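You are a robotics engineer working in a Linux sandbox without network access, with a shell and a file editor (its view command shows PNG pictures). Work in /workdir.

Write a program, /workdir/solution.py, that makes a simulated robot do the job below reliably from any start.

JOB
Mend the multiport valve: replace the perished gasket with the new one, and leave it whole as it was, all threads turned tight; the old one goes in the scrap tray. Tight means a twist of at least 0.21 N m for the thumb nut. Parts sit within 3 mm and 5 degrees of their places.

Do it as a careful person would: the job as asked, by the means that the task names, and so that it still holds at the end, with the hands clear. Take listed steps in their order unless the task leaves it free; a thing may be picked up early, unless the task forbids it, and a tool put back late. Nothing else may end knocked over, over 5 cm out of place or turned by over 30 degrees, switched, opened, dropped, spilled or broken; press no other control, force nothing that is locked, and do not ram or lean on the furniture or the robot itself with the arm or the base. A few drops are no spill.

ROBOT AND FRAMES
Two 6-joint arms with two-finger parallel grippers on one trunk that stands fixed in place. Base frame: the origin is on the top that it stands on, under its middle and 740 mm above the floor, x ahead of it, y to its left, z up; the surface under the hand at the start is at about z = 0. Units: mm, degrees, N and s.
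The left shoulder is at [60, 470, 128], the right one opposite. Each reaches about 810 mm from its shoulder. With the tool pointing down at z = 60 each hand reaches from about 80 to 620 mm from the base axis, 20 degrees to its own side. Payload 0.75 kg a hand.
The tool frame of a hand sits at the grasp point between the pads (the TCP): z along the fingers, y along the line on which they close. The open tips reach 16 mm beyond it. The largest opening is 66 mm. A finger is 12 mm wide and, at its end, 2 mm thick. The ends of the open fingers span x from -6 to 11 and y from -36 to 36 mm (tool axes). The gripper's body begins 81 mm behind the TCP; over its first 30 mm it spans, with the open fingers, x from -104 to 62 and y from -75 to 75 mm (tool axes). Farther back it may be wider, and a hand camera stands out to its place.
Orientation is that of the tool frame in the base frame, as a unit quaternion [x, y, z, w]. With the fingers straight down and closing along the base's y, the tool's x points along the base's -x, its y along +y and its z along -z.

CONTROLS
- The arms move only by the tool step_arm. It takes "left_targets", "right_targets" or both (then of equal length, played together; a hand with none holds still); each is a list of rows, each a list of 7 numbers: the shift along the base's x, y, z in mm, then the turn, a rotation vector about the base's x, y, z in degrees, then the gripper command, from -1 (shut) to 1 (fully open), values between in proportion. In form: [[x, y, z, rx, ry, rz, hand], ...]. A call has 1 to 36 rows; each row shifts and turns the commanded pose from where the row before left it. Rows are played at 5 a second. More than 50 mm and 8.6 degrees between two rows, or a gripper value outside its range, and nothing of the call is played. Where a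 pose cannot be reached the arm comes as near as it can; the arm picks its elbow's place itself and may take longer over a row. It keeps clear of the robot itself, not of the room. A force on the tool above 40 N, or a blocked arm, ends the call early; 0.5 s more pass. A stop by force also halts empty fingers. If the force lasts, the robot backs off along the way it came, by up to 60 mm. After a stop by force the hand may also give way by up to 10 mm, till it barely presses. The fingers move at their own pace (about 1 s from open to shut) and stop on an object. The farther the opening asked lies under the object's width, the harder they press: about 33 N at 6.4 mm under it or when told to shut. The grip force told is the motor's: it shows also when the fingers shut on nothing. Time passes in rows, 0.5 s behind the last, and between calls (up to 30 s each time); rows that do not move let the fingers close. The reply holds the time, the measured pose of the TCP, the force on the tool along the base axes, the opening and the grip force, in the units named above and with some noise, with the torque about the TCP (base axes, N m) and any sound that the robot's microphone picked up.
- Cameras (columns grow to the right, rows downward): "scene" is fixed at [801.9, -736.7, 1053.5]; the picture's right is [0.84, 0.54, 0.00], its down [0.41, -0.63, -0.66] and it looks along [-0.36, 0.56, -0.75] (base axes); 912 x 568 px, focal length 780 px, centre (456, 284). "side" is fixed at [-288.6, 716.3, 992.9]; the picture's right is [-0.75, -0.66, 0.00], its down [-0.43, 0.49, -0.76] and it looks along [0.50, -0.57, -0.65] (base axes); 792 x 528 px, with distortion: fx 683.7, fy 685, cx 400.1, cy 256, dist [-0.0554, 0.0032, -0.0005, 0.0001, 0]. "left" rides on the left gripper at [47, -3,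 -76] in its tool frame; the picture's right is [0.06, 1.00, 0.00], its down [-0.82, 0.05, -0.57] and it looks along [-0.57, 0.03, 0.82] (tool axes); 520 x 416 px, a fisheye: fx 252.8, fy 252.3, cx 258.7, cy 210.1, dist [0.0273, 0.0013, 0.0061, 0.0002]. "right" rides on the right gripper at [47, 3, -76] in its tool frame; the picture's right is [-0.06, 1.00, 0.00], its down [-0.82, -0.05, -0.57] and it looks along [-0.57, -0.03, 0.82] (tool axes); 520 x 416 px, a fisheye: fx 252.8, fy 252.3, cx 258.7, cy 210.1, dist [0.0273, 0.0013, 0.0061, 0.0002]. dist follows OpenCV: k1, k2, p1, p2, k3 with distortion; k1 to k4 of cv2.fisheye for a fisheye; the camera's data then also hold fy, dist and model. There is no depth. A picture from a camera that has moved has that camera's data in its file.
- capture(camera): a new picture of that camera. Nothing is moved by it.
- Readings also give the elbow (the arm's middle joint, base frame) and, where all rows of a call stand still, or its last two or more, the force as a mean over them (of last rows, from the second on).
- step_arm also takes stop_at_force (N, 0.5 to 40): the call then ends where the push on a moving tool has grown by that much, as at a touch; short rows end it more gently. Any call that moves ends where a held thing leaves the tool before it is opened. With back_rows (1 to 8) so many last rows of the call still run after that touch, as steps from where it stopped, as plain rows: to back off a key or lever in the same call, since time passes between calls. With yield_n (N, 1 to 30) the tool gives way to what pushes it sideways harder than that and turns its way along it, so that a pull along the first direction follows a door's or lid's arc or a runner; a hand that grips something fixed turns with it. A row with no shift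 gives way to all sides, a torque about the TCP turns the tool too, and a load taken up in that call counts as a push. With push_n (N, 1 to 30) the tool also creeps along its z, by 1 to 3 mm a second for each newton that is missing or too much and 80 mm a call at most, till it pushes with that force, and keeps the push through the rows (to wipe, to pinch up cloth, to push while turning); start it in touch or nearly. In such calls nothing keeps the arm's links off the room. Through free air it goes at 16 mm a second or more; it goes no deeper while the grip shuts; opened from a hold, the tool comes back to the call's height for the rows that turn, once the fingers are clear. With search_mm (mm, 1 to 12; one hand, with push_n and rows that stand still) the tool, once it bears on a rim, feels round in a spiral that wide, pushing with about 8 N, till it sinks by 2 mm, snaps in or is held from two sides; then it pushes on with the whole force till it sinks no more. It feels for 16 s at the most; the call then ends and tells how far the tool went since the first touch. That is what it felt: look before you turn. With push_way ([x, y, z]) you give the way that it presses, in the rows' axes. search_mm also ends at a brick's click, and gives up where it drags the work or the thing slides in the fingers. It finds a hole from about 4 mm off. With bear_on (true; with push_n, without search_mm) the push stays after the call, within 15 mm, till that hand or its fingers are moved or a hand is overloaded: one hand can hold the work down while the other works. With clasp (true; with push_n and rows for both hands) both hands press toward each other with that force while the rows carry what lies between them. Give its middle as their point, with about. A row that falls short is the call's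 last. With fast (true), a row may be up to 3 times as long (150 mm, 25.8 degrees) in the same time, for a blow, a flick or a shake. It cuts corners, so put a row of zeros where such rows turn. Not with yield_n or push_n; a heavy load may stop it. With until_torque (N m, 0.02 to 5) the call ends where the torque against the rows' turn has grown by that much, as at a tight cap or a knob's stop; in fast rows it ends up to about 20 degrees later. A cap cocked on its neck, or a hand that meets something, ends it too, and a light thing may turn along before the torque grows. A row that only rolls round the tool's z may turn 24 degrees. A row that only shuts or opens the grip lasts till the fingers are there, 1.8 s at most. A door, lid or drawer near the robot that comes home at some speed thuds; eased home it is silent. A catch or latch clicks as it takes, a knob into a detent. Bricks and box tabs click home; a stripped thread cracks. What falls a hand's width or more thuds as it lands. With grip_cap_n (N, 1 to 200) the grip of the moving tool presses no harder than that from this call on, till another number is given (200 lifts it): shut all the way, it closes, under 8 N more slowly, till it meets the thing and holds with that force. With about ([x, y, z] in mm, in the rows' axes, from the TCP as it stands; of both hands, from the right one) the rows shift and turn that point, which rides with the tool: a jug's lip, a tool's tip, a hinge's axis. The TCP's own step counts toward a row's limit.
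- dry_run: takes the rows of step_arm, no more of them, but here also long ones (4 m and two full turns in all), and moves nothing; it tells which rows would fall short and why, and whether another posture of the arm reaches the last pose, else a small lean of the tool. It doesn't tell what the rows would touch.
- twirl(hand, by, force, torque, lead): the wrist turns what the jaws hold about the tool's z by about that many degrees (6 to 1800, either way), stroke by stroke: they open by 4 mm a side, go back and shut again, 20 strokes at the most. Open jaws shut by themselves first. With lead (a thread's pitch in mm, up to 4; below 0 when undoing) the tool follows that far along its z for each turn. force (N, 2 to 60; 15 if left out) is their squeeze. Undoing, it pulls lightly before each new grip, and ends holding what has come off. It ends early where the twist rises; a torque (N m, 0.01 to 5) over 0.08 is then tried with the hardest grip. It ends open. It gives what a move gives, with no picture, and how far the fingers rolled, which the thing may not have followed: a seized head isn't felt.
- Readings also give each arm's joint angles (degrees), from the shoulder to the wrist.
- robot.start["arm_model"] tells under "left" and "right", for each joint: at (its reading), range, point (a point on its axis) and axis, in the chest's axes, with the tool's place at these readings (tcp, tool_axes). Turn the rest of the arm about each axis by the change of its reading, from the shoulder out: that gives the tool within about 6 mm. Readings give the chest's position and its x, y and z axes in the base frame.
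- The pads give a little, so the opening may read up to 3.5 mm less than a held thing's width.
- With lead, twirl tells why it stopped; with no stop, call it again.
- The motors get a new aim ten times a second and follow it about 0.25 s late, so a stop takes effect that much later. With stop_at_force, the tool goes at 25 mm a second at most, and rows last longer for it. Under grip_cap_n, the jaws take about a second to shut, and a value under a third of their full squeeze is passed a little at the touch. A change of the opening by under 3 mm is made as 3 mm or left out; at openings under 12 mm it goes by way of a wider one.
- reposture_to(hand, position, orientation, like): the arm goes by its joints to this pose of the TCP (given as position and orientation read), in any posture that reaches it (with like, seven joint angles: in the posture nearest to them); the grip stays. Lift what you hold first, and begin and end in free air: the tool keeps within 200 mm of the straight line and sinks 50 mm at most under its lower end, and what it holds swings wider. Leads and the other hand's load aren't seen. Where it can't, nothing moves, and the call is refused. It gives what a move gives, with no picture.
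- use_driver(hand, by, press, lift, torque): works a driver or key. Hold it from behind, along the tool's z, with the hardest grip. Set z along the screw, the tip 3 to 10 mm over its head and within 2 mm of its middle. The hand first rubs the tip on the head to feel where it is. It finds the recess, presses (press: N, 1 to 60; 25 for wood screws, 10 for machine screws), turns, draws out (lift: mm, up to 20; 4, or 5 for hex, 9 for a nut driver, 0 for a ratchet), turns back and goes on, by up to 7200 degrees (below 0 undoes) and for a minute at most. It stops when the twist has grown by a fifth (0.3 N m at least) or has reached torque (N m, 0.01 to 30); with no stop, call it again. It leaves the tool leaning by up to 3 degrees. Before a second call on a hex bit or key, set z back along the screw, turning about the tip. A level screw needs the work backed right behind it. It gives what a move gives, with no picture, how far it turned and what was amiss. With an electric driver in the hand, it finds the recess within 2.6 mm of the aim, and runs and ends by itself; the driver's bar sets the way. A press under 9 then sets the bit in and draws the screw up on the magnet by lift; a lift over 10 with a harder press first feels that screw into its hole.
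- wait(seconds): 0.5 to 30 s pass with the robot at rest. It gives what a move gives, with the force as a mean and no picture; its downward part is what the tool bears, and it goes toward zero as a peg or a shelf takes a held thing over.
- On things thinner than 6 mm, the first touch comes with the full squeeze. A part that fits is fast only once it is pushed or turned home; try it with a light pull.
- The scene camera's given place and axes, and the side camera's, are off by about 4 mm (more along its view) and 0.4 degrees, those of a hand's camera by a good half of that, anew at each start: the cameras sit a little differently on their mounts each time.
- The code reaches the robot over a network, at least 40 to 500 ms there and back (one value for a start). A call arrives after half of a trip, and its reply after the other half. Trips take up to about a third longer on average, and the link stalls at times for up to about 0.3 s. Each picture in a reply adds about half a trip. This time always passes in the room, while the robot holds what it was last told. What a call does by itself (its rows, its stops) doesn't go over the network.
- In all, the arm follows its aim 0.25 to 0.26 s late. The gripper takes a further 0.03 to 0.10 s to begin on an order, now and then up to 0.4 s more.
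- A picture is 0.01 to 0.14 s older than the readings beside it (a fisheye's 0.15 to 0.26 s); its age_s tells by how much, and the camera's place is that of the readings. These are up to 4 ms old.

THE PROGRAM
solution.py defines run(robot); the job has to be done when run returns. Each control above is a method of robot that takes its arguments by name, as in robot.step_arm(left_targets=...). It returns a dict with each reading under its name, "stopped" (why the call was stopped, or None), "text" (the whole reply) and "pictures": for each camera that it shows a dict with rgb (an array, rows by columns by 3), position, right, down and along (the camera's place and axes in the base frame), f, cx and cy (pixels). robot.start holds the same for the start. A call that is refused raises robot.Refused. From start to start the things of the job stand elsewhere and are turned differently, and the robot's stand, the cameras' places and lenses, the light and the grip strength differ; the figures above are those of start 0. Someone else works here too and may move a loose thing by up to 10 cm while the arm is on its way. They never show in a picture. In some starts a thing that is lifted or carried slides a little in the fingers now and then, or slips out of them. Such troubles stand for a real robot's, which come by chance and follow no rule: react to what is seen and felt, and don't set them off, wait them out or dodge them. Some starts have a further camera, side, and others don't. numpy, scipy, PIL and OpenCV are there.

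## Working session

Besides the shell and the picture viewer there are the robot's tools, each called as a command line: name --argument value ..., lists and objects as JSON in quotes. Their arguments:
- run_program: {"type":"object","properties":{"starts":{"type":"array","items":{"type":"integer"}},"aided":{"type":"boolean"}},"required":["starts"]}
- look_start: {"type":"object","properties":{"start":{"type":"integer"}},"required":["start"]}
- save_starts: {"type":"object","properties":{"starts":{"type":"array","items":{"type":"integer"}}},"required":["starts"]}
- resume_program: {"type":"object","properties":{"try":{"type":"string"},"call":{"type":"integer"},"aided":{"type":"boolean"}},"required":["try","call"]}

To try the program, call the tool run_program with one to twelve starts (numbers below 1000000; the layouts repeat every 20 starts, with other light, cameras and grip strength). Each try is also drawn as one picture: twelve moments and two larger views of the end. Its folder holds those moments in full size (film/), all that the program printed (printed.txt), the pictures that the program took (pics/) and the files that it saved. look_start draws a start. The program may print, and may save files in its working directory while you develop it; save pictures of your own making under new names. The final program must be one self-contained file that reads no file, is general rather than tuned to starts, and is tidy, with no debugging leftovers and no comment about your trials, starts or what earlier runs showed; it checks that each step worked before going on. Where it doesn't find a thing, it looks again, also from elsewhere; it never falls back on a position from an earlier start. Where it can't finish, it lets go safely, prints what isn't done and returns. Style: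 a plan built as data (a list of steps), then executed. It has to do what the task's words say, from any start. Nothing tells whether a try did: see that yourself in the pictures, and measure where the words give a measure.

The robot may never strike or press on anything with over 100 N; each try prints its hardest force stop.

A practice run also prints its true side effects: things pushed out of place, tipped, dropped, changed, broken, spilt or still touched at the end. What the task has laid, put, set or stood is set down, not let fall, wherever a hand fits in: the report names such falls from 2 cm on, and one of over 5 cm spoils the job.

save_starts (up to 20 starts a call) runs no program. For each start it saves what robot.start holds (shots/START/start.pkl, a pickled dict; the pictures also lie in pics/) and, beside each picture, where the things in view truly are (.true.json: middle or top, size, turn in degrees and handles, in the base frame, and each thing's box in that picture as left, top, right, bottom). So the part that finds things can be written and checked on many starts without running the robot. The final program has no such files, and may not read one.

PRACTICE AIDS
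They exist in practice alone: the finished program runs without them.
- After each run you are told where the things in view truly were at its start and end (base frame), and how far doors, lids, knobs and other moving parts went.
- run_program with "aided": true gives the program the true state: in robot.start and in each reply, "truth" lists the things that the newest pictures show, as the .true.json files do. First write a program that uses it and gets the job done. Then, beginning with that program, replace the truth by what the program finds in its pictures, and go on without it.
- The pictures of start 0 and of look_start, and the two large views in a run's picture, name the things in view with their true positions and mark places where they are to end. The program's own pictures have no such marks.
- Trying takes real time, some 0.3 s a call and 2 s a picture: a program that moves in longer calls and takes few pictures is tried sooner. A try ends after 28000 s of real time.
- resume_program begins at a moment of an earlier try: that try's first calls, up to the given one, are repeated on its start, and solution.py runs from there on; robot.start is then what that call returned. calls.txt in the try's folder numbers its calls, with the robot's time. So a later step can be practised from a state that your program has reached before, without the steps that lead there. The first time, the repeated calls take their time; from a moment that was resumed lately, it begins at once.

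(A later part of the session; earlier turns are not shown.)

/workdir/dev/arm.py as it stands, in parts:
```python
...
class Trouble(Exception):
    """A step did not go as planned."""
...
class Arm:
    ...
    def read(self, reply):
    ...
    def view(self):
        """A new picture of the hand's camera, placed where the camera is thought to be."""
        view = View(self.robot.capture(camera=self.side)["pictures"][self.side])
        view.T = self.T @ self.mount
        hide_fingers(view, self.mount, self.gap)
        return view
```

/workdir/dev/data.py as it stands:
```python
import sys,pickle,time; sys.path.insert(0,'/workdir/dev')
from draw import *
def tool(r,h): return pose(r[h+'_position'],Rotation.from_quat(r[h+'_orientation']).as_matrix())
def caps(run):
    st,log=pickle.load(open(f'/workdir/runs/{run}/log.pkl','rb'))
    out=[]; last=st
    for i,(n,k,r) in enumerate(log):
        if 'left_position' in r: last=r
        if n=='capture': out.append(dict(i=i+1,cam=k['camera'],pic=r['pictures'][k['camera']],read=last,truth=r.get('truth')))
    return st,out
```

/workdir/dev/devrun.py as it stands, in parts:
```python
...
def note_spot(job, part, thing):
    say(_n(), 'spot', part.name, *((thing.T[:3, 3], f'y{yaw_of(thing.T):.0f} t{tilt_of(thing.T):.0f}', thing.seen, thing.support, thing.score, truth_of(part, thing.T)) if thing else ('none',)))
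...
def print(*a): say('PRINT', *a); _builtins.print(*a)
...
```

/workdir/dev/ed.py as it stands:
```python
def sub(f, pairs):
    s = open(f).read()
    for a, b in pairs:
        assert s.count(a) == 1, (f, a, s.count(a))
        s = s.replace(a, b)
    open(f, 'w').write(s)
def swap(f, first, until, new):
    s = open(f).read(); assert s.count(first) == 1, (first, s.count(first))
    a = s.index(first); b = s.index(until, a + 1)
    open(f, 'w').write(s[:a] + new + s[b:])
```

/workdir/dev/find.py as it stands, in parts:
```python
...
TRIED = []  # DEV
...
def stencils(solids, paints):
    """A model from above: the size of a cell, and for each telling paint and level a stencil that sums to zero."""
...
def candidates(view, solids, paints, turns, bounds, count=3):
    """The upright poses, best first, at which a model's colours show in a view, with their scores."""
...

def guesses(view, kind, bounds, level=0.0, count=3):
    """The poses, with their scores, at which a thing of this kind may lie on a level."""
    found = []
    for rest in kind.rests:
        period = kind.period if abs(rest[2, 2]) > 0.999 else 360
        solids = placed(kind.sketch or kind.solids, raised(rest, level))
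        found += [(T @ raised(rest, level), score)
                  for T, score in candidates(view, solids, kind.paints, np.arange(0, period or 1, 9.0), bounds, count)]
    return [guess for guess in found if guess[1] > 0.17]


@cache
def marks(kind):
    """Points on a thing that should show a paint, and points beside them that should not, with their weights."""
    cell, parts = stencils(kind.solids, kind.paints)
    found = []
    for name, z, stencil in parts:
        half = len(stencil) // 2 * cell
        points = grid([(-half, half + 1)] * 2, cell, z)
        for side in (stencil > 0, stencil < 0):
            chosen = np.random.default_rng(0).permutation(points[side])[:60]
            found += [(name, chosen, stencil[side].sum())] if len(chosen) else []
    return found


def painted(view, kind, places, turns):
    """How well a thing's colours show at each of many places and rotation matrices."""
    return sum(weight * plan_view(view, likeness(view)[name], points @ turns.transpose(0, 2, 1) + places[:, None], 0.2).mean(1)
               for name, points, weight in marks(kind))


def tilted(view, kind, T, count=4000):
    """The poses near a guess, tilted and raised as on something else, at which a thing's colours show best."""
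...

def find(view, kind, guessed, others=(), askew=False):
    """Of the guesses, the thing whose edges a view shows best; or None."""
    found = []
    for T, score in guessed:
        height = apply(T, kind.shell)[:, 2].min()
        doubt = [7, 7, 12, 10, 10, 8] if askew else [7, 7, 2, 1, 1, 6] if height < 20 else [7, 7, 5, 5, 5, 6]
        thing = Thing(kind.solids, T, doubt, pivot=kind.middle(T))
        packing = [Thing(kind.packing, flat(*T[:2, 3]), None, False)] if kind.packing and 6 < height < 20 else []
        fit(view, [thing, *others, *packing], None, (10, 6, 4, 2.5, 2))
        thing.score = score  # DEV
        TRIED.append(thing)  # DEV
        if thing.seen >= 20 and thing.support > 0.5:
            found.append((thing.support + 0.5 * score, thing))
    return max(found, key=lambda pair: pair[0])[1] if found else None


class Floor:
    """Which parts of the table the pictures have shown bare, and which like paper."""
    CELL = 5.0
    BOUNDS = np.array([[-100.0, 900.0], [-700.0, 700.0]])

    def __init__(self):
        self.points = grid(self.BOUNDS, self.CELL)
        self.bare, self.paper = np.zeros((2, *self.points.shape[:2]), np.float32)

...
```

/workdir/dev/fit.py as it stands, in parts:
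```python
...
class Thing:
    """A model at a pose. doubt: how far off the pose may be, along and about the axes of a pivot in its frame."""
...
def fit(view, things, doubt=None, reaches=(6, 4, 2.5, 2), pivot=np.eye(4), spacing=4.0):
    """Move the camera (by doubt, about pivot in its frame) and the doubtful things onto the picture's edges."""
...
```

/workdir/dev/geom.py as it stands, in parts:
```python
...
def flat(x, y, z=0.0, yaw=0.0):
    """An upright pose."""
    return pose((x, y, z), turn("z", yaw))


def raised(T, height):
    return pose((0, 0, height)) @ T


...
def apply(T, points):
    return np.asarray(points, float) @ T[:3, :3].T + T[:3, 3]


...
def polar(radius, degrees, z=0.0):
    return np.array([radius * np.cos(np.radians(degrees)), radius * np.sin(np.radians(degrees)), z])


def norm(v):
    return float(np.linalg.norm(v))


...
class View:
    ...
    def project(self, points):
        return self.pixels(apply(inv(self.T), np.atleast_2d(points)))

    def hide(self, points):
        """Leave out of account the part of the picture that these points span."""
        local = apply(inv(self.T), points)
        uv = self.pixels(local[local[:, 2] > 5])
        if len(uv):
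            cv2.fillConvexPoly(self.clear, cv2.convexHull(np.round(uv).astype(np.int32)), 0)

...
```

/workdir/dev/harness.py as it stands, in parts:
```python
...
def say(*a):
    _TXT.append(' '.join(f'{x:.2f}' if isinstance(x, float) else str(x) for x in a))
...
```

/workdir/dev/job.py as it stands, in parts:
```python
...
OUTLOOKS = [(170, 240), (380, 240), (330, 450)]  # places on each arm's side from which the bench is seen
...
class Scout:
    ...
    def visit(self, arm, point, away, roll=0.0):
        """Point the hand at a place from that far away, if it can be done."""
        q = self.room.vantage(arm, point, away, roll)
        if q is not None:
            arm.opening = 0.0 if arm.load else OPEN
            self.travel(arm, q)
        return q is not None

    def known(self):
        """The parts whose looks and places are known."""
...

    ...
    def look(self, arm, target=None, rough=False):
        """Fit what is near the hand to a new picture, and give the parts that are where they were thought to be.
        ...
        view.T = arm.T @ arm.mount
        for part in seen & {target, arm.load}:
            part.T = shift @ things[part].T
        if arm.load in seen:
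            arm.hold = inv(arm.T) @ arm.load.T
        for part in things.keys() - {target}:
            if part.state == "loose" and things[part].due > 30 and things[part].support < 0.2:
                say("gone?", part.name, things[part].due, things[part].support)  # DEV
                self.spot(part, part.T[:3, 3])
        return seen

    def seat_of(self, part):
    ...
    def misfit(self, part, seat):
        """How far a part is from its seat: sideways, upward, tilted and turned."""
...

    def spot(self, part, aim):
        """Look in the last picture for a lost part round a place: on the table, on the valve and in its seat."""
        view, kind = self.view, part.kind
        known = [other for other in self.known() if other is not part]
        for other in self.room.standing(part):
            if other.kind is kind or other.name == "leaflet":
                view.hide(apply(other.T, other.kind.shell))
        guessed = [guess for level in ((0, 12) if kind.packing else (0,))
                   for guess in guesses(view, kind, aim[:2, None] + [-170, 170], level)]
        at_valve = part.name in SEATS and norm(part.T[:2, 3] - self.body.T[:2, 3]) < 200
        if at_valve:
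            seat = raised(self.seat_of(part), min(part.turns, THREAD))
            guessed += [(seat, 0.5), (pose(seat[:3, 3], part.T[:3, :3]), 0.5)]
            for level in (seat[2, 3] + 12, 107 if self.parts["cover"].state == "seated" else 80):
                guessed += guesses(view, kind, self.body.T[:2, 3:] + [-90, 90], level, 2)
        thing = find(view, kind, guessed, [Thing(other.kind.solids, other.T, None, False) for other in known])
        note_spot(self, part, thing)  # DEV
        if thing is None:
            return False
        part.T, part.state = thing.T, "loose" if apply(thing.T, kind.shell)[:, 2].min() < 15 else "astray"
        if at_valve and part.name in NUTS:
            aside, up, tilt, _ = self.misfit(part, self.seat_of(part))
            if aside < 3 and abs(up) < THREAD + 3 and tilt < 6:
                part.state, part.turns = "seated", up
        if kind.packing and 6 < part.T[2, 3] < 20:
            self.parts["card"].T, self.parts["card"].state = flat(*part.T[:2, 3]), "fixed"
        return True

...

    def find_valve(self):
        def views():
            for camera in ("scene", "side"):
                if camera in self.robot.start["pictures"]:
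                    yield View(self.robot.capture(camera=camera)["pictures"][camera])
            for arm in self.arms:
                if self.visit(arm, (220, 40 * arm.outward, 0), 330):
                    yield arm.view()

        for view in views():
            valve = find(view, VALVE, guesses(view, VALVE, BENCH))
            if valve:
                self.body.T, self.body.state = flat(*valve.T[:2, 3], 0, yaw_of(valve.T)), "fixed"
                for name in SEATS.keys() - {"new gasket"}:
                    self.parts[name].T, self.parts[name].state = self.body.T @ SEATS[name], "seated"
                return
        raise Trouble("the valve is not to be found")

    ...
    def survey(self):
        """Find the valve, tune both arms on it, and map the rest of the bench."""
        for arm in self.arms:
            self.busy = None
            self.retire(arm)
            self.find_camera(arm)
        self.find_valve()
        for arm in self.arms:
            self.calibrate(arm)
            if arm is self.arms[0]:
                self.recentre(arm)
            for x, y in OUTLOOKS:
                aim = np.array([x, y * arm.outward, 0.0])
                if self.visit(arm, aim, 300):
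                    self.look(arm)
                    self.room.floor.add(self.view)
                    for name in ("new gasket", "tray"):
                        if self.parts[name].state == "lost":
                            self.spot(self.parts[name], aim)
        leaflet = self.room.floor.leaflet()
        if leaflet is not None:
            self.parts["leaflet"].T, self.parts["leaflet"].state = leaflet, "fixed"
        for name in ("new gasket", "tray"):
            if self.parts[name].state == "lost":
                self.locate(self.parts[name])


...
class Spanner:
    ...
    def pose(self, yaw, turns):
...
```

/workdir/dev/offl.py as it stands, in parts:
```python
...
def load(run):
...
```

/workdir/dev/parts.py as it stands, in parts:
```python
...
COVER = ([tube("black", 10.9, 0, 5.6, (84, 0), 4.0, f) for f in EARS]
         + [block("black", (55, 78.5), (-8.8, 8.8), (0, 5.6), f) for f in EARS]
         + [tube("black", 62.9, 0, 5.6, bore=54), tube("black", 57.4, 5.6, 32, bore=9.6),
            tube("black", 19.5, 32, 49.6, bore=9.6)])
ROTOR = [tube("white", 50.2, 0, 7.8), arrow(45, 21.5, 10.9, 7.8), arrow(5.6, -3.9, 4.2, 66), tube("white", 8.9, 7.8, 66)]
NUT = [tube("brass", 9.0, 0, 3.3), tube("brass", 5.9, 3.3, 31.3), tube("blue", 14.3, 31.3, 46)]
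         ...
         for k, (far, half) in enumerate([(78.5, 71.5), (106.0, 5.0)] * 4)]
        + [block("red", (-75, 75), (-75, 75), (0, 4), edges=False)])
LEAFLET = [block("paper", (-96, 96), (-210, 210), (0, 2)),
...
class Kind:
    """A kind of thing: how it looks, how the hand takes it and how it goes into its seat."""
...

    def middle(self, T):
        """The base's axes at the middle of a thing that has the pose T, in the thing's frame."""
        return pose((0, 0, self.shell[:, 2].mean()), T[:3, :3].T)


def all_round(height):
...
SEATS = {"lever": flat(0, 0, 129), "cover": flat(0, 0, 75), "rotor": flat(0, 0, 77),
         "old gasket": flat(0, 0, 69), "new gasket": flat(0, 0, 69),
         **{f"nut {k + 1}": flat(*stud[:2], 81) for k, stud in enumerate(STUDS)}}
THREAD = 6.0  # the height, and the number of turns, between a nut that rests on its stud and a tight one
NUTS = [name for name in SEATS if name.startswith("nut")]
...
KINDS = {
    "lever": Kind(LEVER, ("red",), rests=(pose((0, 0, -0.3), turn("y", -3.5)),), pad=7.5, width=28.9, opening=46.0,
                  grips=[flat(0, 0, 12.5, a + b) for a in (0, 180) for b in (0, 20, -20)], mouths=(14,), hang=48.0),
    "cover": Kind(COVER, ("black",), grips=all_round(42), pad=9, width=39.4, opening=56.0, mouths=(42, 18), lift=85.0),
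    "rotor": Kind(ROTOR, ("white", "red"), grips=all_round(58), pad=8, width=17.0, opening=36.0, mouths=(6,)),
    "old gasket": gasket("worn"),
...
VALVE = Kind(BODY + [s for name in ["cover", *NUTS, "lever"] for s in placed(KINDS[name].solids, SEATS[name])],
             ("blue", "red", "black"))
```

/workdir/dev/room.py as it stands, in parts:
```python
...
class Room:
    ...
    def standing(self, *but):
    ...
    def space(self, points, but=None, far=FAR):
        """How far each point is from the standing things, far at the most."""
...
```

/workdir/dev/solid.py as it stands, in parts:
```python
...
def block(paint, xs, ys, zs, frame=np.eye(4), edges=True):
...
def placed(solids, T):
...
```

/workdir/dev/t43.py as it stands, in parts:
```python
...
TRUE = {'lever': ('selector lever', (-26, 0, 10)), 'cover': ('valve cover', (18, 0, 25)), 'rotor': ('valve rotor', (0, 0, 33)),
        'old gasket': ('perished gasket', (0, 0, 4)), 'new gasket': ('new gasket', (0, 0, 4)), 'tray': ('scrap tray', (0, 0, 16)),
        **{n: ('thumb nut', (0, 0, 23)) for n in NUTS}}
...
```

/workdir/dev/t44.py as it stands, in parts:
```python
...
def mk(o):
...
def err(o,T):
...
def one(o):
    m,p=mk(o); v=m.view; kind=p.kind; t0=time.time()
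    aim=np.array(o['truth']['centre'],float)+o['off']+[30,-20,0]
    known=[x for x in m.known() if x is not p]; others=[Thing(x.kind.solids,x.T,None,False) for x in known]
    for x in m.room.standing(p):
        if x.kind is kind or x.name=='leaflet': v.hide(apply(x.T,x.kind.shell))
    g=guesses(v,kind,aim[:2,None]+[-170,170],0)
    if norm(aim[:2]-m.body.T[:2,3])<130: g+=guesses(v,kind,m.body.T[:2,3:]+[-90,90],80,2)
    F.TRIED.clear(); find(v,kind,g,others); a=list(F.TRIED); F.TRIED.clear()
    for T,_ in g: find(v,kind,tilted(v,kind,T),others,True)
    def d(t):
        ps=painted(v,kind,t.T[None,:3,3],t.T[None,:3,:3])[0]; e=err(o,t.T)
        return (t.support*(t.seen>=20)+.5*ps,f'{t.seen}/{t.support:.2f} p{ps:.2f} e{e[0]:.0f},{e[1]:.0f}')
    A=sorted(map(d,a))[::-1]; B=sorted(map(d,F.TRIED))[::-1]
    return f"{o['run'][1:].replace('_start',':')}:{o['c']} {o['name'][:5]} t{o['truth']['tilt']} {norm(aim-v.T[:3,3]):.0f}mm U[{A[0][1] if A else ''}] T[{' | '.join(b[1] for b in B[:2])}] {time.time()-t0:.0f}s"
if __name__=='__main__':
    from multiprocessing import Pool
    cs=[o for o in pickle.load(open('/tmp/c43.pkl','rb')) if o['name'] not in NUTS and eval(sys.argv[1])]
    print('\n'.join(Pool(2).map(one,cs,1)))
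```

View /workdir/pics/v.png

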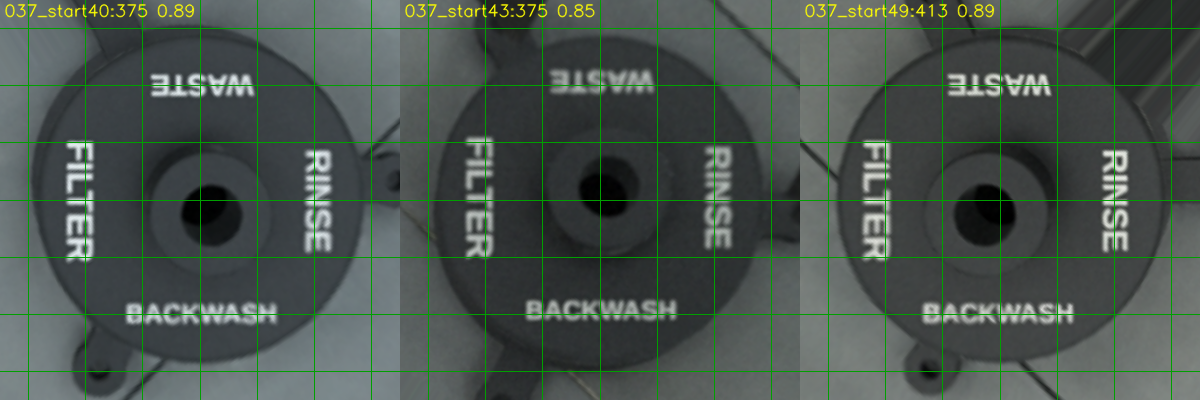

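```bash
cd /workdir/dev; python3 - <<'EOF'
from ed import *
sub('parts.py',[('''ROTOR = [tube''','''LABELS = [block("white", (near, far), (-half, half), (32, 32.1), flat(0, 0, 0, angle))
          for angle, near, far, half in ((0, 36, 46, 18), (90, 36, 45, 18), (180, 37, 47, 21), (270, 35, 44, 27))]
ROTOR = [tube'''),
('''Kind(COVER, ("black",), grips=all_round(42), pad=9, width=39.4, opening=56.0, mouths=(42, 18), lift=85.0),''',
'''Kind(COVER, ("black",), sketch=COVER + LABELS, grips=all_round(42), pad=9, width=39.4, opening=56.0,
                  mouths=(42, 18), lift=85.0),''')])
sub('find.py',[("stencils(kind.solids, kind.paints)","stencils(kind.sketch or kind.solids, kind.paints)")])
EOF
time OMP_NUM_THREADS=1 python3 t44.py "o['name']=='cover'"
```

```text
26:15:384 cover t0 301mm U[148/0.79 p0.75 e1,0] T[148/0.79 p0.74 e1,0] 2s
37:44:374 cover t0 299mm U[102/0.76 p0.58 e6,0] T[87/0.79 p0.58 e4,4] 2s
37:49:276 cover t0 300mm U[144/0.83 p0.73 e3,0] T[139/0.82 p0.73 e3,0] 2s
38:0:255 cover t0 303mm U[151/0.80 p0.76 e2,0] T[146/0.81 p0.76 e2,0] 1s
38:0:441 cover t35 221mm U[44/0.25 p0.43 e38,-32] T[42/0.32 p0.49 e48,-13 | 41/0.30 p0.51 e43,-21] 7s
38:0:444 cover t35 236mm U[42/0.24 p0.14 e5,-33] T[61/0.75 p0.37 e8,12 | 21/0.08 p0.35 e26,3] 7s
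38:0:446 cover t35 293mm U[32/0.22 p0.34 e33,-31] T[35/0.59 p0.42 e67,9 | 29/0.51 p0.47 e61,-2] 10s
38:0:449 cover t35 295mm U[49/0.19 p0.39 e12,-32] T[44/0.41 p0.34 e35,-26 | 23/0.32 p0.41 e83,4] 6s
38:0:451 cover t35 224mm U[46/0.25 p0.34 e41,-33] T[20/0.83 p0.39 e80,19 | 45/0.37 p0.39 e48,23] 8s
38:1:344 cover t0 297mm U[134/0.82 p0.74 e2,0] T[134/0.82 p0.74 e2,1] 2s
38:11:245 cover t0 327mm U[123/0.80 p0.60 e1,0] T[79/0.55 p0.58 e15,16] 2s
38:13:356 cover t4 278mm U[23/0.14 p0.24 e35,-4] T[14/0.13 p0.36 e37,53 | 19/0.23 p0.28 e31,64] 2s
38:13:358 cover t4 314mm U[23/0.12 p0.18 e61,-4] T[27/0.13 p0.21 e44,0 | 8/0.14 p0.26 e71,45] 1s
38:13:360 cover t4 277mm U[63/0.38 p0.60 e17,-4] T[128/0.62 p0.73 e2,-0] 2s
38:13:362 cover t4 303mm U[75/0.30 p0.35 e19,-3] T[154/0.65 p0.51 e2,-0 | 26/0.19 p0.37 e33,46] 3s
38:13:364 cover t4 356mm U[30/0.16 p0.21 e20,-4] T[29/0.15 p0.18 e38,15] 2s
38:15:246 cover t0 229mm U[154/0.84 p0.64 e0,0] T[154/0.84 p0.64 e0,0 | 112/0.71 p0.64 e3,5] 5s
38:15:262 cover t0 306mm U[146/0.79 p0.80 e2,0] T[145/0.78 p0.80 e2,0] 2s
38:15:288 cover t0 454mm U[130/0.90 p0.36 e1,0] T[21/0.46 p0.35 e9,36 | 23/0.43 p0.34 e50,66] 3s
38:15:308 cover t0 310mm U[183/0.92 p0.37 e1,1] T[43/0.51 p0.35 e37,19 | 29/0.40 p0.32 e42,29] 4s
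38:18:256 cover t176 306mm U[76/0.43 p0.34 e38,-176] T[54/0.33 p0.50 e19,-161] 2s
38:18:258 cover t176 291mm U[57/0.41 p0.33 e12,-176] T[121/0.62 p0.63 e35,-168 | 78/0.42 p0.48 e34,-162] 3s
38:18:260 cover t176 337mm U[26/0.11 p0.33 e21,-176] T[47/0.38 p0.36 e40,-150 | 37/0.24 p0.31 e35,-169] 2s
38:18:262 cover t176 343mm U[15/0.07 p0.27 e36,-176] T[26/0.32 p0.39 e44,-136 | 31/0.29 p0.37 e70,-123] 3s
38:18:264 cover t176 315mm U[29/0.16 p0.14 e56,-176] T[70/0.45 p0.53 e33,-150 | 62/0.42 p0.53 e32,-149] 3s
38:2:271 cover t176 307mm U[23/0.16 p0.29 e28,-176] T[75/0.61 p0.46 e23,-149 | 68/0.43 p0.44 e22,-161] 3s
38:2:273 cover t176 297mm U[87/0.56 p0.33 e32,-175] T[76/0.48 p0.54 e42,-165 | 77/0.45 p0.54 e24,-170] 2s
38:2:277 cover t176 305mm U[41/0.22 p0.35 e33,-176] T[134/0.68 p0.63 e43,-174 | 130/0.67 p0.63 e42,-174] 4s
38:2:279 cover t176 322mm U[47/0.39 p0.34 e18,-176] T[88/0.56 p0.40 e24,-143 | 81/0.47 p0.49 e24,-153] 3s
38:2:281 cover t176 356mm U[28/0.20 p0.25 e32,-176] T[56/0.43 p0.50 e32,-147 | 61/0.41 p0.53 e32,-147] 4s
38:4:251 cover t12 291mm U[] T[] 0s
38:4:253 cover t12 377mm U[24/0.27 p0.29 e62,-12] T[25/0.29 p0.35 e35,37 | 25/0.30 p0.33 e26,13] 3s
38:4:255 cover t12 313mm U[] T[] 1s
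38:4:257 cover t12 269mm U[24/0.22 p0.44 e25,-12] T[93/0.59 p0.62 e1,-0] 2s
38:4:259 cover t12 299mm U[] T[] 1s
38:6:247 cover t0 309mm U[132/0.83 p0.71 e2,0] T[95/0.65 p0.71 e2,5] 2s
38:7:256 cover t0 305mm U[174/0.85 p0.75 e2,0] T[173/0.85 p0.75 e2,1] 2s
38:7:473 cover t39 232mm U[21/0.54 p0.31 e97,-39] T[50/0.39 p0.51 e49,-17 | 50/0.42 p0.43 e54,-34] 8s
38:7:475 cover t39 274mm U[39/0.19 p0.24 e45,-30] T[21/0.71 p0.33 e149,38 | 22/0.23 p0.34 e51,34] 8s
38:7:477 cover t39 321mm U[21/0.35 p0.28 e94,-39] T[24/0.44 p0.27 e103,-33 | 35/0.21 p0.35 e32,-21] 5s
38:7:480 cover t39 273mm U[32/0.18 p0.35 e60,-38] T[29/0.63 p0.45 e74,3 | 29/0.52 p0.43 e63,-12] 9s
38:7:482 cover t39 219mm U[51/0.11 p0.30 e42,-29] T[138/0.85 p0.55 e1,-1 | 140/0.85 p0.55 e1,-1] 7s
38:9:275 cover t0 435mm U[29/0.20 p0.27 e73,0] T[17/0.27 p0.26 e59,60 | 13/0.30 p0.24 e73,47] 2s
38:9:277 cover t0 365mm U[137/0.90 p0.27 e2,1] T[43/0.67 p0.38 e37,42 | 46/0.49 p0.43 e43,71] 1s
real	1m16.415s
user	2m16.967s
sys	0m12.460s
```

```bash
cd /workdir/dev; python3 - <<'EOF'
from ed import *
swap('find.py','def guesses(view, kind','@cache','''def guesses(view, kind, bounds, level=0.0, count=3):
    """The poses, with their scores, at which a thing of this kind may lie on a level."""
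    found = []
    for rest in kind.rests:
        period = kind.period if abs(rest[2, 2]) > 0.999 else 360
        solids = placed(kind.sketch or kind.solids, raised(rest, level))
        found += [(T @ raised(rest, level), score)
                  for T, score in candidates(view, solids, kind.paints, np.arange(0, period or 1, 9.0), bounds, count)]
    return [guess for guess in found if guess[1] > 0.08]


''')
swap('find.py','def find(view, kind, guessed','class Floor:','''def find(view, kind, guessed, others=(), least=0.5):
    """Of the guesses, the thing whose edges a view shows best, with at least this share of them; or None."""
    found = []
    for T, score in (guess for guess in guessed if guess[1] > 0.17):
        height = apply(T, kind.shell)[:, 2].min()
        if not kind.rests_at(T):
            doubt = [7, 7, 12, 10, 10, 8]
        else:
            doubt = [7, 7, 2, 1, 1, 6] if height < 20 else [7, 7, 5, 5, 5, 6]
        thing = Thing(kind.solids, T, doubt, pivot=kind.middle(T))
        packing = [Thing(kind.packing, flat(*T[:2, 3]), None, False)] if kind.packing and 6 < height < 20 else []
        fit(view, [thing, *others, *packing], None, (10, 6, 4, 2.5, 2))
        thing.score = score  # DEV
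        TRIED.append(thing)  # DEV
        enough = max(20, 0.55 * kind.size * view.focal[0] / norm(T[:3, 3] - view.T[:3, 3]))
        if thing.seen >= enough and thing.support > least:
            found.append((thing.support + 0.5 * score + 0.1 * kind.rests_at(T), thing))
    return max(found, key=lambda pair: pair[0])[1] if found else None


''')
sub('parts.py',[('''    def middle(self, T):''','''    def rests_at(self, T):
        """Whether a thing that has the pose T lies as it would on a level top."""
        return any(norm(T[2, :3] - rest[2, :3]) < 0.03 for rest in self.rests)

    def middle(self, T):''')])
EOF
grep -h " spot " ../runs/03[07]_*/say.txt ../runs/040_*/say.txt | grep -v none | sed 's/.*spot //; s/\[.*\] y[-0-9]* t[0-9]* //; s/true.*//' | awk '{n=$1; k=($1=="new"||$1=="old"||$1=="nut")?3:2; printf "%s %s %s\n", n,$k,$(k+1)}' | sort -k1,1 -k2,2n | awk '{a[$1]=a[$1]" "$2"/"$3} END{for(k in a) print k,substr(a[k],1,260)}'; python3 -c "
from parts import *
print({n:round(k.size) for n,k in KINDS.items()},VALVE.size)"
```

```text
rotor  err/[ err/[-3.7
nut  err/[ err/[ err/[ err/[-0.8
new  err/[ err/[ err/[ err/[ err/[ err/[ err/[ err/[ err/[ err/[ err/[ err/[ err/[ err/[ err/[ err/[ err/[ err/[ err/[ err/[ err/[ err/[-0.1 err/[-1.3 err/[-3.3 err/[-4.5 err/[-4.6 err/[-4.7 err/[-5.1 err/[-5.3 err/[10. err/[10.6 err/[11.1 err/[11.2 err/[13.6 err/
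old  err/[-2.8 err/[5.9
lever  err/[
cover  err/[-3.9 err/[-4.8
tray  err/[ err/[ err/[ err/[ err/[ err/[ err/[ err/[ err/[ err/[ err/[ err/[ err/[ err/[ err/[ err/[ err/[ err/[-0.2 err/[-0.3 err/[-0.8 err/[-1.1 err/[-1.8 err/[-1.9 err/[-3.2 err/[-4.5 err/[-6.1 err/[-8.6 err/[11. err/[11.3 err/[11.6 err/[12.3 err/[12.9 err/[13.
{'lever': 68, 'cover': 95, 'rotor': 67, 'old gasket': 53, 'new gasket': 53, 'nut 1': 48, 'nut 2': 48, 'nut 3': 48, 'card': 62, 'tray': 111, 'leaflet': 343, 'robot': 701, 'body': 127} 160.59853673056924
```

```bash
cd /workdir; python3 - <<'EOF'
import glob,re,collections
d=collections.defaultdict(list)
for f in glob.glob('runs/03[078]_*/say.txt')+glob.glob('runs/040_*/say.txt'):
    for m in re.finditer(r'spot (\w+).*? t-?\d+ (\d+) ([\d.]+) ([\d.]+)',open(f).read()):
        d[m.group(1)].append((int(m.group(2)),float(m.group(3))))
for k,v in d.items(): print(k,len(v),sorted(set(v))[:9],'low sup',sorted(set(v),key=lambda x:x[1])[:5])
EOF
```

```text
new 50 [(142, 0.81), (145, 0.74), (146, 0.71), (146, 0.83), (147, 0.82), (148, 0.86), (149, 0.87), (150, 0.82), (150, 0.9)] low sup [(146, 0.71), (160, 0.72), (145, 0.74), (154, 0.75), (154, 0.79)]
tray 48 [(65, 0.86), (67, 0.83), (73, 0.71), (74, 0.71), (75, 0.71), (75, 0.81), (76, 0.96), (78, 0.7), (78, 0.78)] low sup [(78, 0.7), (73, 0.71), (75, 0.71), (74, 0.71), (80, 0.71)]
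nut 13 [(24, 0.71), (24, 0.92), (29, 0.74), (29, 0.94), (31, 0.72), (34, 0.79), (35, 0.78), (36, 0.8), (37, 0.7)] low sup [(37, 0.7), (24, 0.71), (31, 0.72), (29, 0.74), (35, 0.78)]
cover 18 [(20, 0.57), (21, 0.65), (28, 0.51), (86, 0.56), (89, 0.53), (102, 0.76), (113, 0.53), (119, 0.59), (123, 0.8)] low sup [(28, 0.51), (113, 0.53), (89, 0.53), (86, 0.56), (20, 0.57)]
rotor 6 [(57, 0.53), (57, 0.94), (88, 0.82), (89, 0.76), (89, 0.82), (112, 0.83)] low sup [(57, 0.53), (89, 0.76), (89, 0.82), (88, 0.82), (112, 0.83)]
old 13 [(69, 0.85), (71, 0.81), (78, 0.58), (78, 0.75), (81, 0.72), (82, 0.73), (91, 0.72), (91, 0.78), (114, 0.73)] low sup [(78, 0.58), (126, 0.7), (81, 0.72), (91, 0.72), (82, 0.73)]
lever 7 [(24, 0.62), (29, 0.85), (30, 0.97), (35, 0.71), (45, 0.92), (46, 0.95), (49, 0.96)] low sup [(24, 0.62), (35, 0.71), (29, 0.85), (45, 0.92), (46, 0.95)]
```

```bash
cd /workdir/dev; python3 - <<'EOF'
from ed import *
sub('find.py',[("max(20, 0.55 *","max(20, 0.4 *")])
swap('job.py','    def spot(self, part, aim):','    def find_valve(self):','''    def suspect(self, part, aim):
        """The poses, with their scores, at which the last picture suggests a lost part round a place."""
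        view, kind = self.view, part.kind
        for other in self.room.standing(part):
            if other.kind is kind or other.name == "leaflet":
                view.hide(apply(other.T, other.kind.shell))
        guessed = [guess for level in ((0, 12) if kind.packing else (0,))
                   for guess in guesses(view, kind, aim[:2, None] + [-170, 170], level)]
        seated = []
        if part.name in SEATS and norm(part.T[:2, 3] - self.body.T[:2, 3]) < 200:
            seat = raised(self.seat_of(part), min(part.turns, THREAD))
            seated = [(T, painted(view, kind, seat[None, :3, 3], T[None, :3, :3])[0])
                      for T in (seat, pose(seat[:3, 3], part.T[:3, :3]))]
            for level in (seat[2, 3] + 12, 107 if self.parts["cover"].state == "seated" else 80):
                guessed += guesses(view, kind, self.body.T[:2, 3:] + [-90, 90], level, 2)
        if kind.grips and len(kind.rests) == 1:
            guessed += [guess for T, _ in sorted(guessed, key=lambda guess: -guess[1])[:3] for guess in tilted(view, kind, T)]
        return guessed + seated

    def spot(self, part, guessed, least=0.5):
        """Take the best of the guesses for a lost part's pose, if the last picture bears it out."""
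        others = [Thing(other.kind.solids, other.T, None, False) for other in self.known() if other is not part]
        thing = find(self.view, part.kind, guessed, others, least)
        note_spot(self, part, thing)  # DEV
        if thing is None:
            return False
        part.T, part.state, shell = thing.T, "astray", apply(thing.T, part.kind.shell)
        if shell[:, 2].min() < 15:
            sunk = [z - 100 * self.room.space(shell + [0, 0, z], part, 0.0).mean() for z in range(8)]
            part.T = raised(part.T, np.argmin(sunk))
            part.state = "loose" if part.kind.rests_at(part.T) else "astray"
        if part.name in NUTS:
            aside, up, tilt, _ = self.misfit(part, self.seat_of(part))
            if aside < 3 and abs(up) < THREAD + 3 and tilt < 6:
                part.state, part.turns = "seated", up
        if part.kind.packing and part.state == "loose" and 6 < part.T[2, 3]:
            self.parts["card"].T, self.parts["card"].state = flat(*part.T[:2, 3]), "fixed"
        return True

    def locate(self, part):
        """Look for a lost part round where it was last, then all over the bench.

        Where its colours show but its edges leave a doubt, the hand looks squarely at that place, from two sides.
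        """
        last, tried = part.T[:3, 3] * [1, 1, 0], []
        aims = [last] + [last + polar(110, angle) for angle in (45, 135, 225, 315)]
        aims += [np.array([x, side * y, 0.0]) for side in (1, -1) for x, y in OUTLOOKS]
        for aim in aims:
            for roll, least in ((0, 0.7), (80, 0.6), (-80, 0.5)):
                arms = [arm for arm in self.arms if arm.load] or sorted(self.arms, key=lambda a: norm(aim - a.shoulder))
                arm = next((arm for arm in arms if self.visit(arm, aim, 240 - 0.4 * aim[2], roll)), None)
                if arm is None:
                    break
                self.look(arm)
                guessed = self.suspect(part, aim)
                if self.spot(part, guessed, least):
                    return
                hints = [apply(T @ part.kind.middle(T), [0, 0, 0]) for T, score in sorted(guessed, key=lambda g: -g[1]) if score > 0.2]
                aim = next((hint for hint in hints if all(norm((hint - old)[:2]) > 50 for old in tried)), None)
                if aim is None:
                    break
            else:
                tried.append(aim)
        raise Trouble(f"the {part.name} is not to be found")

''')
sub('job.py',[("self.spot(part, part.T[:3, 3])","self.spot(part, self.suspect(part, part.T[:3, 3]), 0.65)"),
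("self.spot(self.parts[name], aim)","self.spot(self.parts[name], self.suspect(self.parts[name], aim), 0.6)")])
EOF
cat > t47.py <<'EOF'
# spot on the cases of t43; with the true place hidden as well
from t44 import *
def one(o,hide):
    m,p=mk(o); v=m.view; t0=time.time(); c=np.array(o['truth']['centre'],float)+o['off']
    if hide: v.hide(c+np.array([polar(p.kind.size,a,z) for a in range(0,360,20) for z in (-25,25)]))
    p.state='lost'; got=[]
    job.note_spot=lambda m,p,t: got.append(t)
    g=m.suspect(p,c+[30,-20,0]); ok=m.spot(p,g); t=got[0]
    key=f"{o['run'][1:].replace('_start',':')}:{o['c']} {o['name'][:5]} t{o['truth']['tilt']}"
    b=max(g,key=lambda x:x[1]) if g else None
    hint=f"h{b[1]:.2f}/{norm(apply(b[0],TRUE[p.name][1])-c):.0f}" if b else 'h-'
    if not ok: return 'none',f'{key} {hint}'
    e=err(o,p.T); good=e[0]<10 and abs(e[1])<(10 if p.name in NUTS else 4)
    return 'good' if good else 'bad',f"{key} {t.seen}/{t.support:.2f} s{t.score:.2f} e{e[0]:.0f},{e[1]:.0f} z{p.T[2,3]:.0f} {p.state[0]}"
if __name__=='__main__':
    from multiprocessing import Pool
    cs=[o for o in pickle.load(open('/tmp/c43.pkl','rb')) if eval(sys.argv[1])]
    res=Pool(2).map(partial(one,hide=len(sys.argv)>2),cs,1)
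    for k in ('good','bad','none'):
        r=[x[1] for x in res if x[0]==k]; print(k,len(r),' | '.join(r) if k!='none' or len(sys.argv)<3 else '')
EOF
time OMP_NUM_THREADS=1 python3 t47.py True
```

```text
good 66 26:1:232 nut 3 t91 26/0.79 s0.53 e5,-10 z13 l | 26:15:384 cover t0 148/0.79 s0.72 e1,0 z0 l | 26:6:479 nut 2 t180 41/0.93 s0.43 e1,-0 z46 l | 30:10:678 old g t0 87/0.94 s0.33 e2,1 z5 l | 30:16:408 nut 1 t90 24/0.71 s0.65 e2,0 z14 l | 30:16:433 nut 1 t90 42/0.80 s0.72 e4,-0 z14 l | 30:18:565 nut 3 t0 20/0.95 s0.68 e2,0 z-0 l | 30:18:567 nut 3 t0 29/0.94 s0.68 e1,0 z-0 l | 37:44:374 cover t0 102/0.76 s0.53 e6,0 z-0 l | 37:47:349 rotor t0 57/0.94 s0.39 e1,0 z-1 l | 37:49:276 cover t0 144/0.83 s0.69 e3,0 z-0 l | 37:51:330 rotor t0 100/0.87 s0.63 e2,0 z2 l | 37:55:477 nut 2 t90 47/0.95 s0.66 e2,-0 z14 l | 38:0:255 cover t0 151/0.80 s0.73 e2,0 z-0 l | 38:0:341 new g t0 167/0.83 s0.78 e2,1 z71 a | 38:0:397 rotor t9 100/0.97 s0.67 e2,-0 z83 a | 38:0:444 cover t35 87/0.79 s0.44 e1,0 z94 a | 38:1:181 nut 2 t90 38/0.84 s0.73 e2,-8 z9 l | 38:1:185 nut 2 t90 29/0.71 s0.75 e3,-9 z9 l | 38:1:208 nut 2 t81 34/0.79 s0.79 e2,1 z9 l | 38:1:344 cover t0 134/0.82 s0.75 e2,0 z-2 l | 38:1:377 rotor t9 123/0.96 s0.67 e1,-0 z84 a | 38:1:415 old g t0 138/0.90 s0.42 e5,0 z-0 l | 38:11:245 cover t0 123/0.80 s0.59 e1,0 z-1 l | 38:11:309 old g t157 208/0.84 s0.48 e2,-0 z24 a | 38:11:313 old g t157 154/0.75 s0.45 e2,0 z25 a | 38:11:317 old g t157 157/0.76 s0.43 e2,0 z24 a | 38:13:102 nut 1 t90 36/0.80 s0.69 e2,-0 z14 l | 38:13:125 nut 1 t81 25/0.60 s0.76 e3,0 z9 l | 38:13:279 nut 3 t90 41/0.79 s0.72 e2,-0 z14 l | 38:13:301 nut 3 t90 37/0.70 s0.73 e2,-0 z14 l | 38:13:360 cover t4 128/0.62 s0.76 e2,-0 z18 a | 38:13:362 cover t4 154/0.65 s0.55 e2,-0 z18 a | 38:15:246 cover t0 158/0.85 s0.69 e0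,0 z75 a | 38:15:262 cover t0 146/0.79 s0.69 e2,0 z2 l | 38:15:288 cover t0 130/0.90 s0.33 e1,0 z1 l | 38:15:308 cover t0 183/0.92 s0.40 e1,1 z1 l | 38:15:324 old g t24 183/0.80 s0.52 e2,-0 z22 a | 38:15:326 old g t24 180/0.77 s0.47 e2,-0 z22 a | 38:15:328 old g t24 186/0.76 s0.45 e4,-0 z22 a | 38:15:330 old g t24 145/0.82 s0.53 e5,-2 z20 a | 38:15:332 old g t24 173/0.84 s0.50 e4,-1 z21 a | 38:18:258 nut 1 t180 23/0.88 s0.40 e1,-0 z46 l | 38:18:260 lever t0 23/0.60 s0.51 e2,4 z-0 l | 38:3:178 nut 2 t180 38/0.94 s0.43 e1,-0 z46 l | 38:4:257 cover t12 93/0.59 s0.67 e1,-0 z24 a | 38:6:247 cover t0 132/0.83 s0.64 e2,0 z-0 l | 38:6:316 old g t28 175/0.79 s0.53 e2,2 z28 a | 38:6:318 old g t28 209/0.67 s0.50 e2,-0 z26 a | 38:6:320 old g t28 199/0.75 s0.41 e3,-0 z26 a | 38:6:322 old g t28 128/0.89 s0.50 e5,-1 z25 a | 38:6:324 old g t28 126/0.78 s0.35 e3,1 z27 a | 38:7:256 cover t0 174/0.85 s0.66 e2,0 z1 l | 38:7:320 old g t0 174/0.77 s0.28 e3,0 z73 a | 38:7:365 new g t0 228/0.92 s0.83 e4,0 z71 a | 38:7:422 lever t4 52/1.00 s0.75 e1,-1 z-0 l | 38:7:422 rotor t0 71/0.79 s0.67 e2,0 z-1 l | 38:7:482 cover t39 138/0.85 s0.60 e1,-1 z94 a | 38:9:277 cover t0 137/0.90 s0.25 e2,1 z1 l | 38:9:354 old g t37 135/0.71 s0.42 e6,-0 z26 a | 38:9:356 old g t37 174/0.77 s0.49 e5,-0 z26 a | 38:9:358 old g t37 167/0.75 s0.54 e5,-1 z26 a | 38:9:360 old g t37 115/0.74 s0.34 e6,0 z25 a | 38:9:362 old g t37 72/0.72 s0.28 e8,1 z24 a | 40:74:51 lever t4 34/0.80 s0.80 e2,-1 z-1 l | 40:74:53 lever t4 32/1.00 s0.56 e1,-0 z-0 l
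bad 13 38:0:52 lever t90 23/0.56 s0.72 e4,-86 z-0 l | 38:0:54 lever t90 35/0.75 s0.85 e14,-64 z13 a | 38:0:56 lever t90 34/0.69 s0.77 e4,-86 z-0 l | 38:0:446 cover t35 35/0.59 s0.50 e67,9 z49 a | 38:13:47 lever t10 50/0.94 s0.80 e9,4 z7 a | 38:15:288 rotor t5 57/0.52 s0.58 e9,-5 z-1 l | 38:18:258 cover t176 121/0.62 s0.65 e35,-168 z37 a | 38:2:271 cover t176 75/0.61 s0.54 e23,-149 z34 a | 38:2:273 cover t176 129/0.83 s0.58 e42,-173 z42 a | 38:2:277 cover t176 134/0.68 s0.64 e43,-174 z43 a | 38:2:279 cover t176 88/0.56 s0.55 e24,-143 z23 a | 38:3:48 lever t179 48/0.97 s0.82 e3,-176 z-1 l | 38:3:52 lever t179 45/0.93 s0.77 e2,-175 z-1 l
none 40 37:48:313 old g t0 h0.26/79 | 38:0:50 lever t90 h0.77/32 | 38:0:441 cover t35 h0.58/49 | 38:0:449 cover t35 h0.52/5 | 38:0:451 cover t35 h0.51/45 | 38:13:356 nut 1 t4 h-0.00/152 | 38:13:356 cover t4 h0.44/35 | 38:13:358 cover t4 h0.36/84 | 38:13:362 nut 1 t4 h0.08/73 | 38:13:364 nut 1 t4 h-0.00/152 | 38:13:364 cover t4 h0.47/30 | 38:13:376 nut 1 t4 h0.09/168 | 38:13:378 nut 1 t4 h-0.00/152 | 38:18:256 lever t0 h0.74/20 | 38:18:256 cover t176 h0.57/27 | 38:18:258 lever t0 h0.37/117 | 38:18:260 cover t176 h0.51/40 | 38:18:262 cover t176 h0.44/24 | 38:18:264 lever t0 h0.56/24 | 38:18:264 cover t176 h0.57/34 | 38:18:310 lever t0 h0.38/125 | 38:2:271 lever t1 h0.24/205 | 38:2:273 lever t1 h0.29/150 | 38:2:277 lever t1 h0.28/159 | 38:2:279 lever t1 h0.42/53 | 38:2:281 lever t1 h0.75/38 | 38:2:281 cover t176 h0.59/44 | 38:4:251 cover t12 h0.34/196 | 38:4:253 cover t12 h0.56/48 | 38:4:255 cover t12 h0.24/118 | 38:4:259 cover t12 h0.25/127 | 38:7:314 old g t0 h0.28/58 | 38:7:316 old g t0 h0.27/64 | 38:7:318 old g t0 h0.29/52 | 38:7:473 cover t39 h0.61/7 | 38:7:475 cover t39 h0.43/18 | 38:7:477 cover t39 h0.46/87 | 38:7:480 cover t39 h0.55/31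 | 38:9:275 cover t0 h0.42/67 | 40:74:49 lever t4 h0.76/25
real	3m28.722s
user	6m19.633s
sys	0m29.575s
```

```bash
cd /workdir/dev; python3 - <<'EOF'
from ed import *
sub('parts.py',[('block("red", (-75, 75), (-75, 75), (0, 4), edges=False)','block("red", (-75, 75), (-75, 75), (-6, 4), edges=False)')])
EOF
cat > t48.py <<'EOF'
from t44 import *
import find as F
cs={f"{o['run'][1:].replace('_start',':')}:{o['c']}":o for o in pickle.load(open('/tmp/c43.pkl','rb'))}
for k in sys.argv[1:]:
    o=cs[k]; m,p=mk(o); c=np.array(o['truth']['centre'],float)+o['off']; p.state='lost'
    g=m.suspect(p,c); F.TRIED.clear(); ok=m.spot(p,g)
    print(k,'old:',o['old'][:60],'truth',o['truth']['centre'],'px',m.view.project(c)[0],'seat scores',[round(x[1],2) for x in g[-2:]],ok,p.T[:3,3],[f'{t.seen}/{t.support:.2f}' for t in F.TRIED][-4:])
EOF
python3 t48.py 37:48:313 38:7:314 38:7:318 38:7:320 38:1:415 40:74:49 30:10:678
```

```text
37:48:313 old: [145.9  53.7  71.3] y3 t1 144 0.81 0.50 true [140, 50, 73] y truth [140.0, 50.0, 73.0] px [255.2  87.2] seat scores [np.float32(0.07), np.float32(0.07)] False [145.4  55.3  96.9] ['54/0.16', '69/0.16', '61/0.14', '46/0.09']
38:7:314 old: none truth [298.0, -25.0, 79.0] px [317.1 143.2] seat scores [np.float32(0.14), np.float32(0.14)] False [321.8 -87.8 167.3] ['5/0.26', '2/0.12', '21/0.22', '0/0.00']
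38:7:318 old: none truth [298.0, -25.0, 79.0] px [205.5 123.8] seat scores [np.float32(0.14), np.float32(0.14)] False [321.8 -87.8 167.3] ['15/0.13', '14/0.13', '16/0.22', '5/0.03']
38:7:320 old: [296.3 -21.6  73.1] y1 t0 177 0.76 0.17 true [298, -25, 79]  truth [298.0, -25.0, 79.0] px [288.6 228.6] seat scores [np.float32(0.06), np.float32(0.06)] True [296.6 -21.4  72.8] ['4/0.24', '0/0.00', '0/0.00', '0/0.00']
38:1:415 old: [ 130.9 -221.7   -0.2] y1 t0 139 0.90 0.44 true [133, -219,  truth [133.0, -219.0, 8.0] px [259.7 107.7] seat scores [np.float32(0.2), np.float32(0.2)] True [ 130.9 -221.7    4.8] ['35/0.13', '22/0.10', '18/0.13', '30/0.10']
40:74:49 old: none truth [396.0, -352.0, 9.0] px [241.1  -5.3] seat scores [np.float32(0.5), np.float32(0.5)] True [ 397.7 -361.5   42.7] ['18/0.27', '0/0.00', '21/0.36', '3/0.21']
30:10:678 old: [ 283.2 -332.3    0.6] y-0 t0 69 0.85 0.28 true [286, -324,  truth [286.0, -324.0, 8.0] px [ 12.7 132.5] seat scores [np.float32(0.19), np.float32(0.19)] True [ 282.7 -329.7    5.4] ['37/0.25', '30/0.24', '21/0.18', '8/0.18']
```

```bash
cd /workdir/dev; python3 - <<'EOF'
from ed import *
sub('job.py',[('''            seated = [(T, painted(view, kind, seat[None, :3, 3], T[None, :3, :3])[0])
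                      for T in (seat, pose(seat[:3, 3], part.T[:3, :3]))]
''','''            seated = [(seat, 0.3), (pose(seat[:3, 3], part.T[:3, :3]), 0.3)]
''')])
EOF
cp find.py /tmp/find_a.py; sed -i 's/^RIVALS = .*/RIVALS = ("table", "black", "blue", "red", "card", "beige")/' find.py; OMP_NUM_THREADS=1 python3 t47.py "o['name']=='old gasket'"; cp /tmp/find_a.py find.py;  python3 t45.py 38:7:314 38:7:318 37:48:313
```

```text
good 24 30:10:678 old g t0 66/0.89 s0.31 e4,0 z5 l | 37:48:313 old g t0 94/0.73 s0.27 e1,3 z69 a | 38:1:415 old g t0 138/0.90 s0.41 e2,0 z5 l | 38:11:309 old g t157 209/0.84 s0.44 e2,-0 z24 a | 38:11:313 old g t157 155/0.75 s0.41 e2,-0 z24 a | 38:11:317 old g t157 152/0.77 s0.37 e2,-0 z24 a | 38:15:324 old g t24 184/0.81 s0.47 e2,0 z22 a | 38:15:326 old g t24 182/0.77 s0.44 e2,-0 z22 a | 38:15:328 old g t24 185/0.76 s0.43 e4,-0 z21 a | 38:15:330 old g t24 147/0.82 s0.49 e5,-2 z20 a | 38:15:332 old g t24 175/0.84 s0.48 e5,-2 z20 a | 38:6:316 old g t28 178/0.79 s0.49 e2,2 z28 a | 38:6:318 old g t28 208/0.67 s0.47 e2,-0 z26 a | 38:6:320 old g t28 198/0.75 s0.39 e3,-0 z26 a | 38:6:322 old g t28 123/0.89 s0.46 e4,-2 z25 a | 38:6:324 old g t28 117/0.80 s0.35 e5,0 z26 a | 38:7:314 old g t0 138/0.73 s0.18 e2,0 z73 a | 38:7:316 old g t0 164/0.70 s0.17 e3,1 z72 a | 38:7:318 old g t0 174/0.73 s0.19 e2,0 z73 a | 38:7:320 old g t0 180/0.76 s0.22 e2,0 z73 a | 38:9:354 old g t37 132/0.71 s0.37 e6,-0 z25 a | 38:9:356 old g t37 176/0.78 s0.41 e5,-0 z26 a | 38:9:358 old g t37 175/0.76 s0.47 e5,-1 z26 a | 38:9:360 old g t37 114/0.73 s0.32 e6,0 z25 a
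bad 0 
none 1 38:9:362 old g t37 h0.25/128
```

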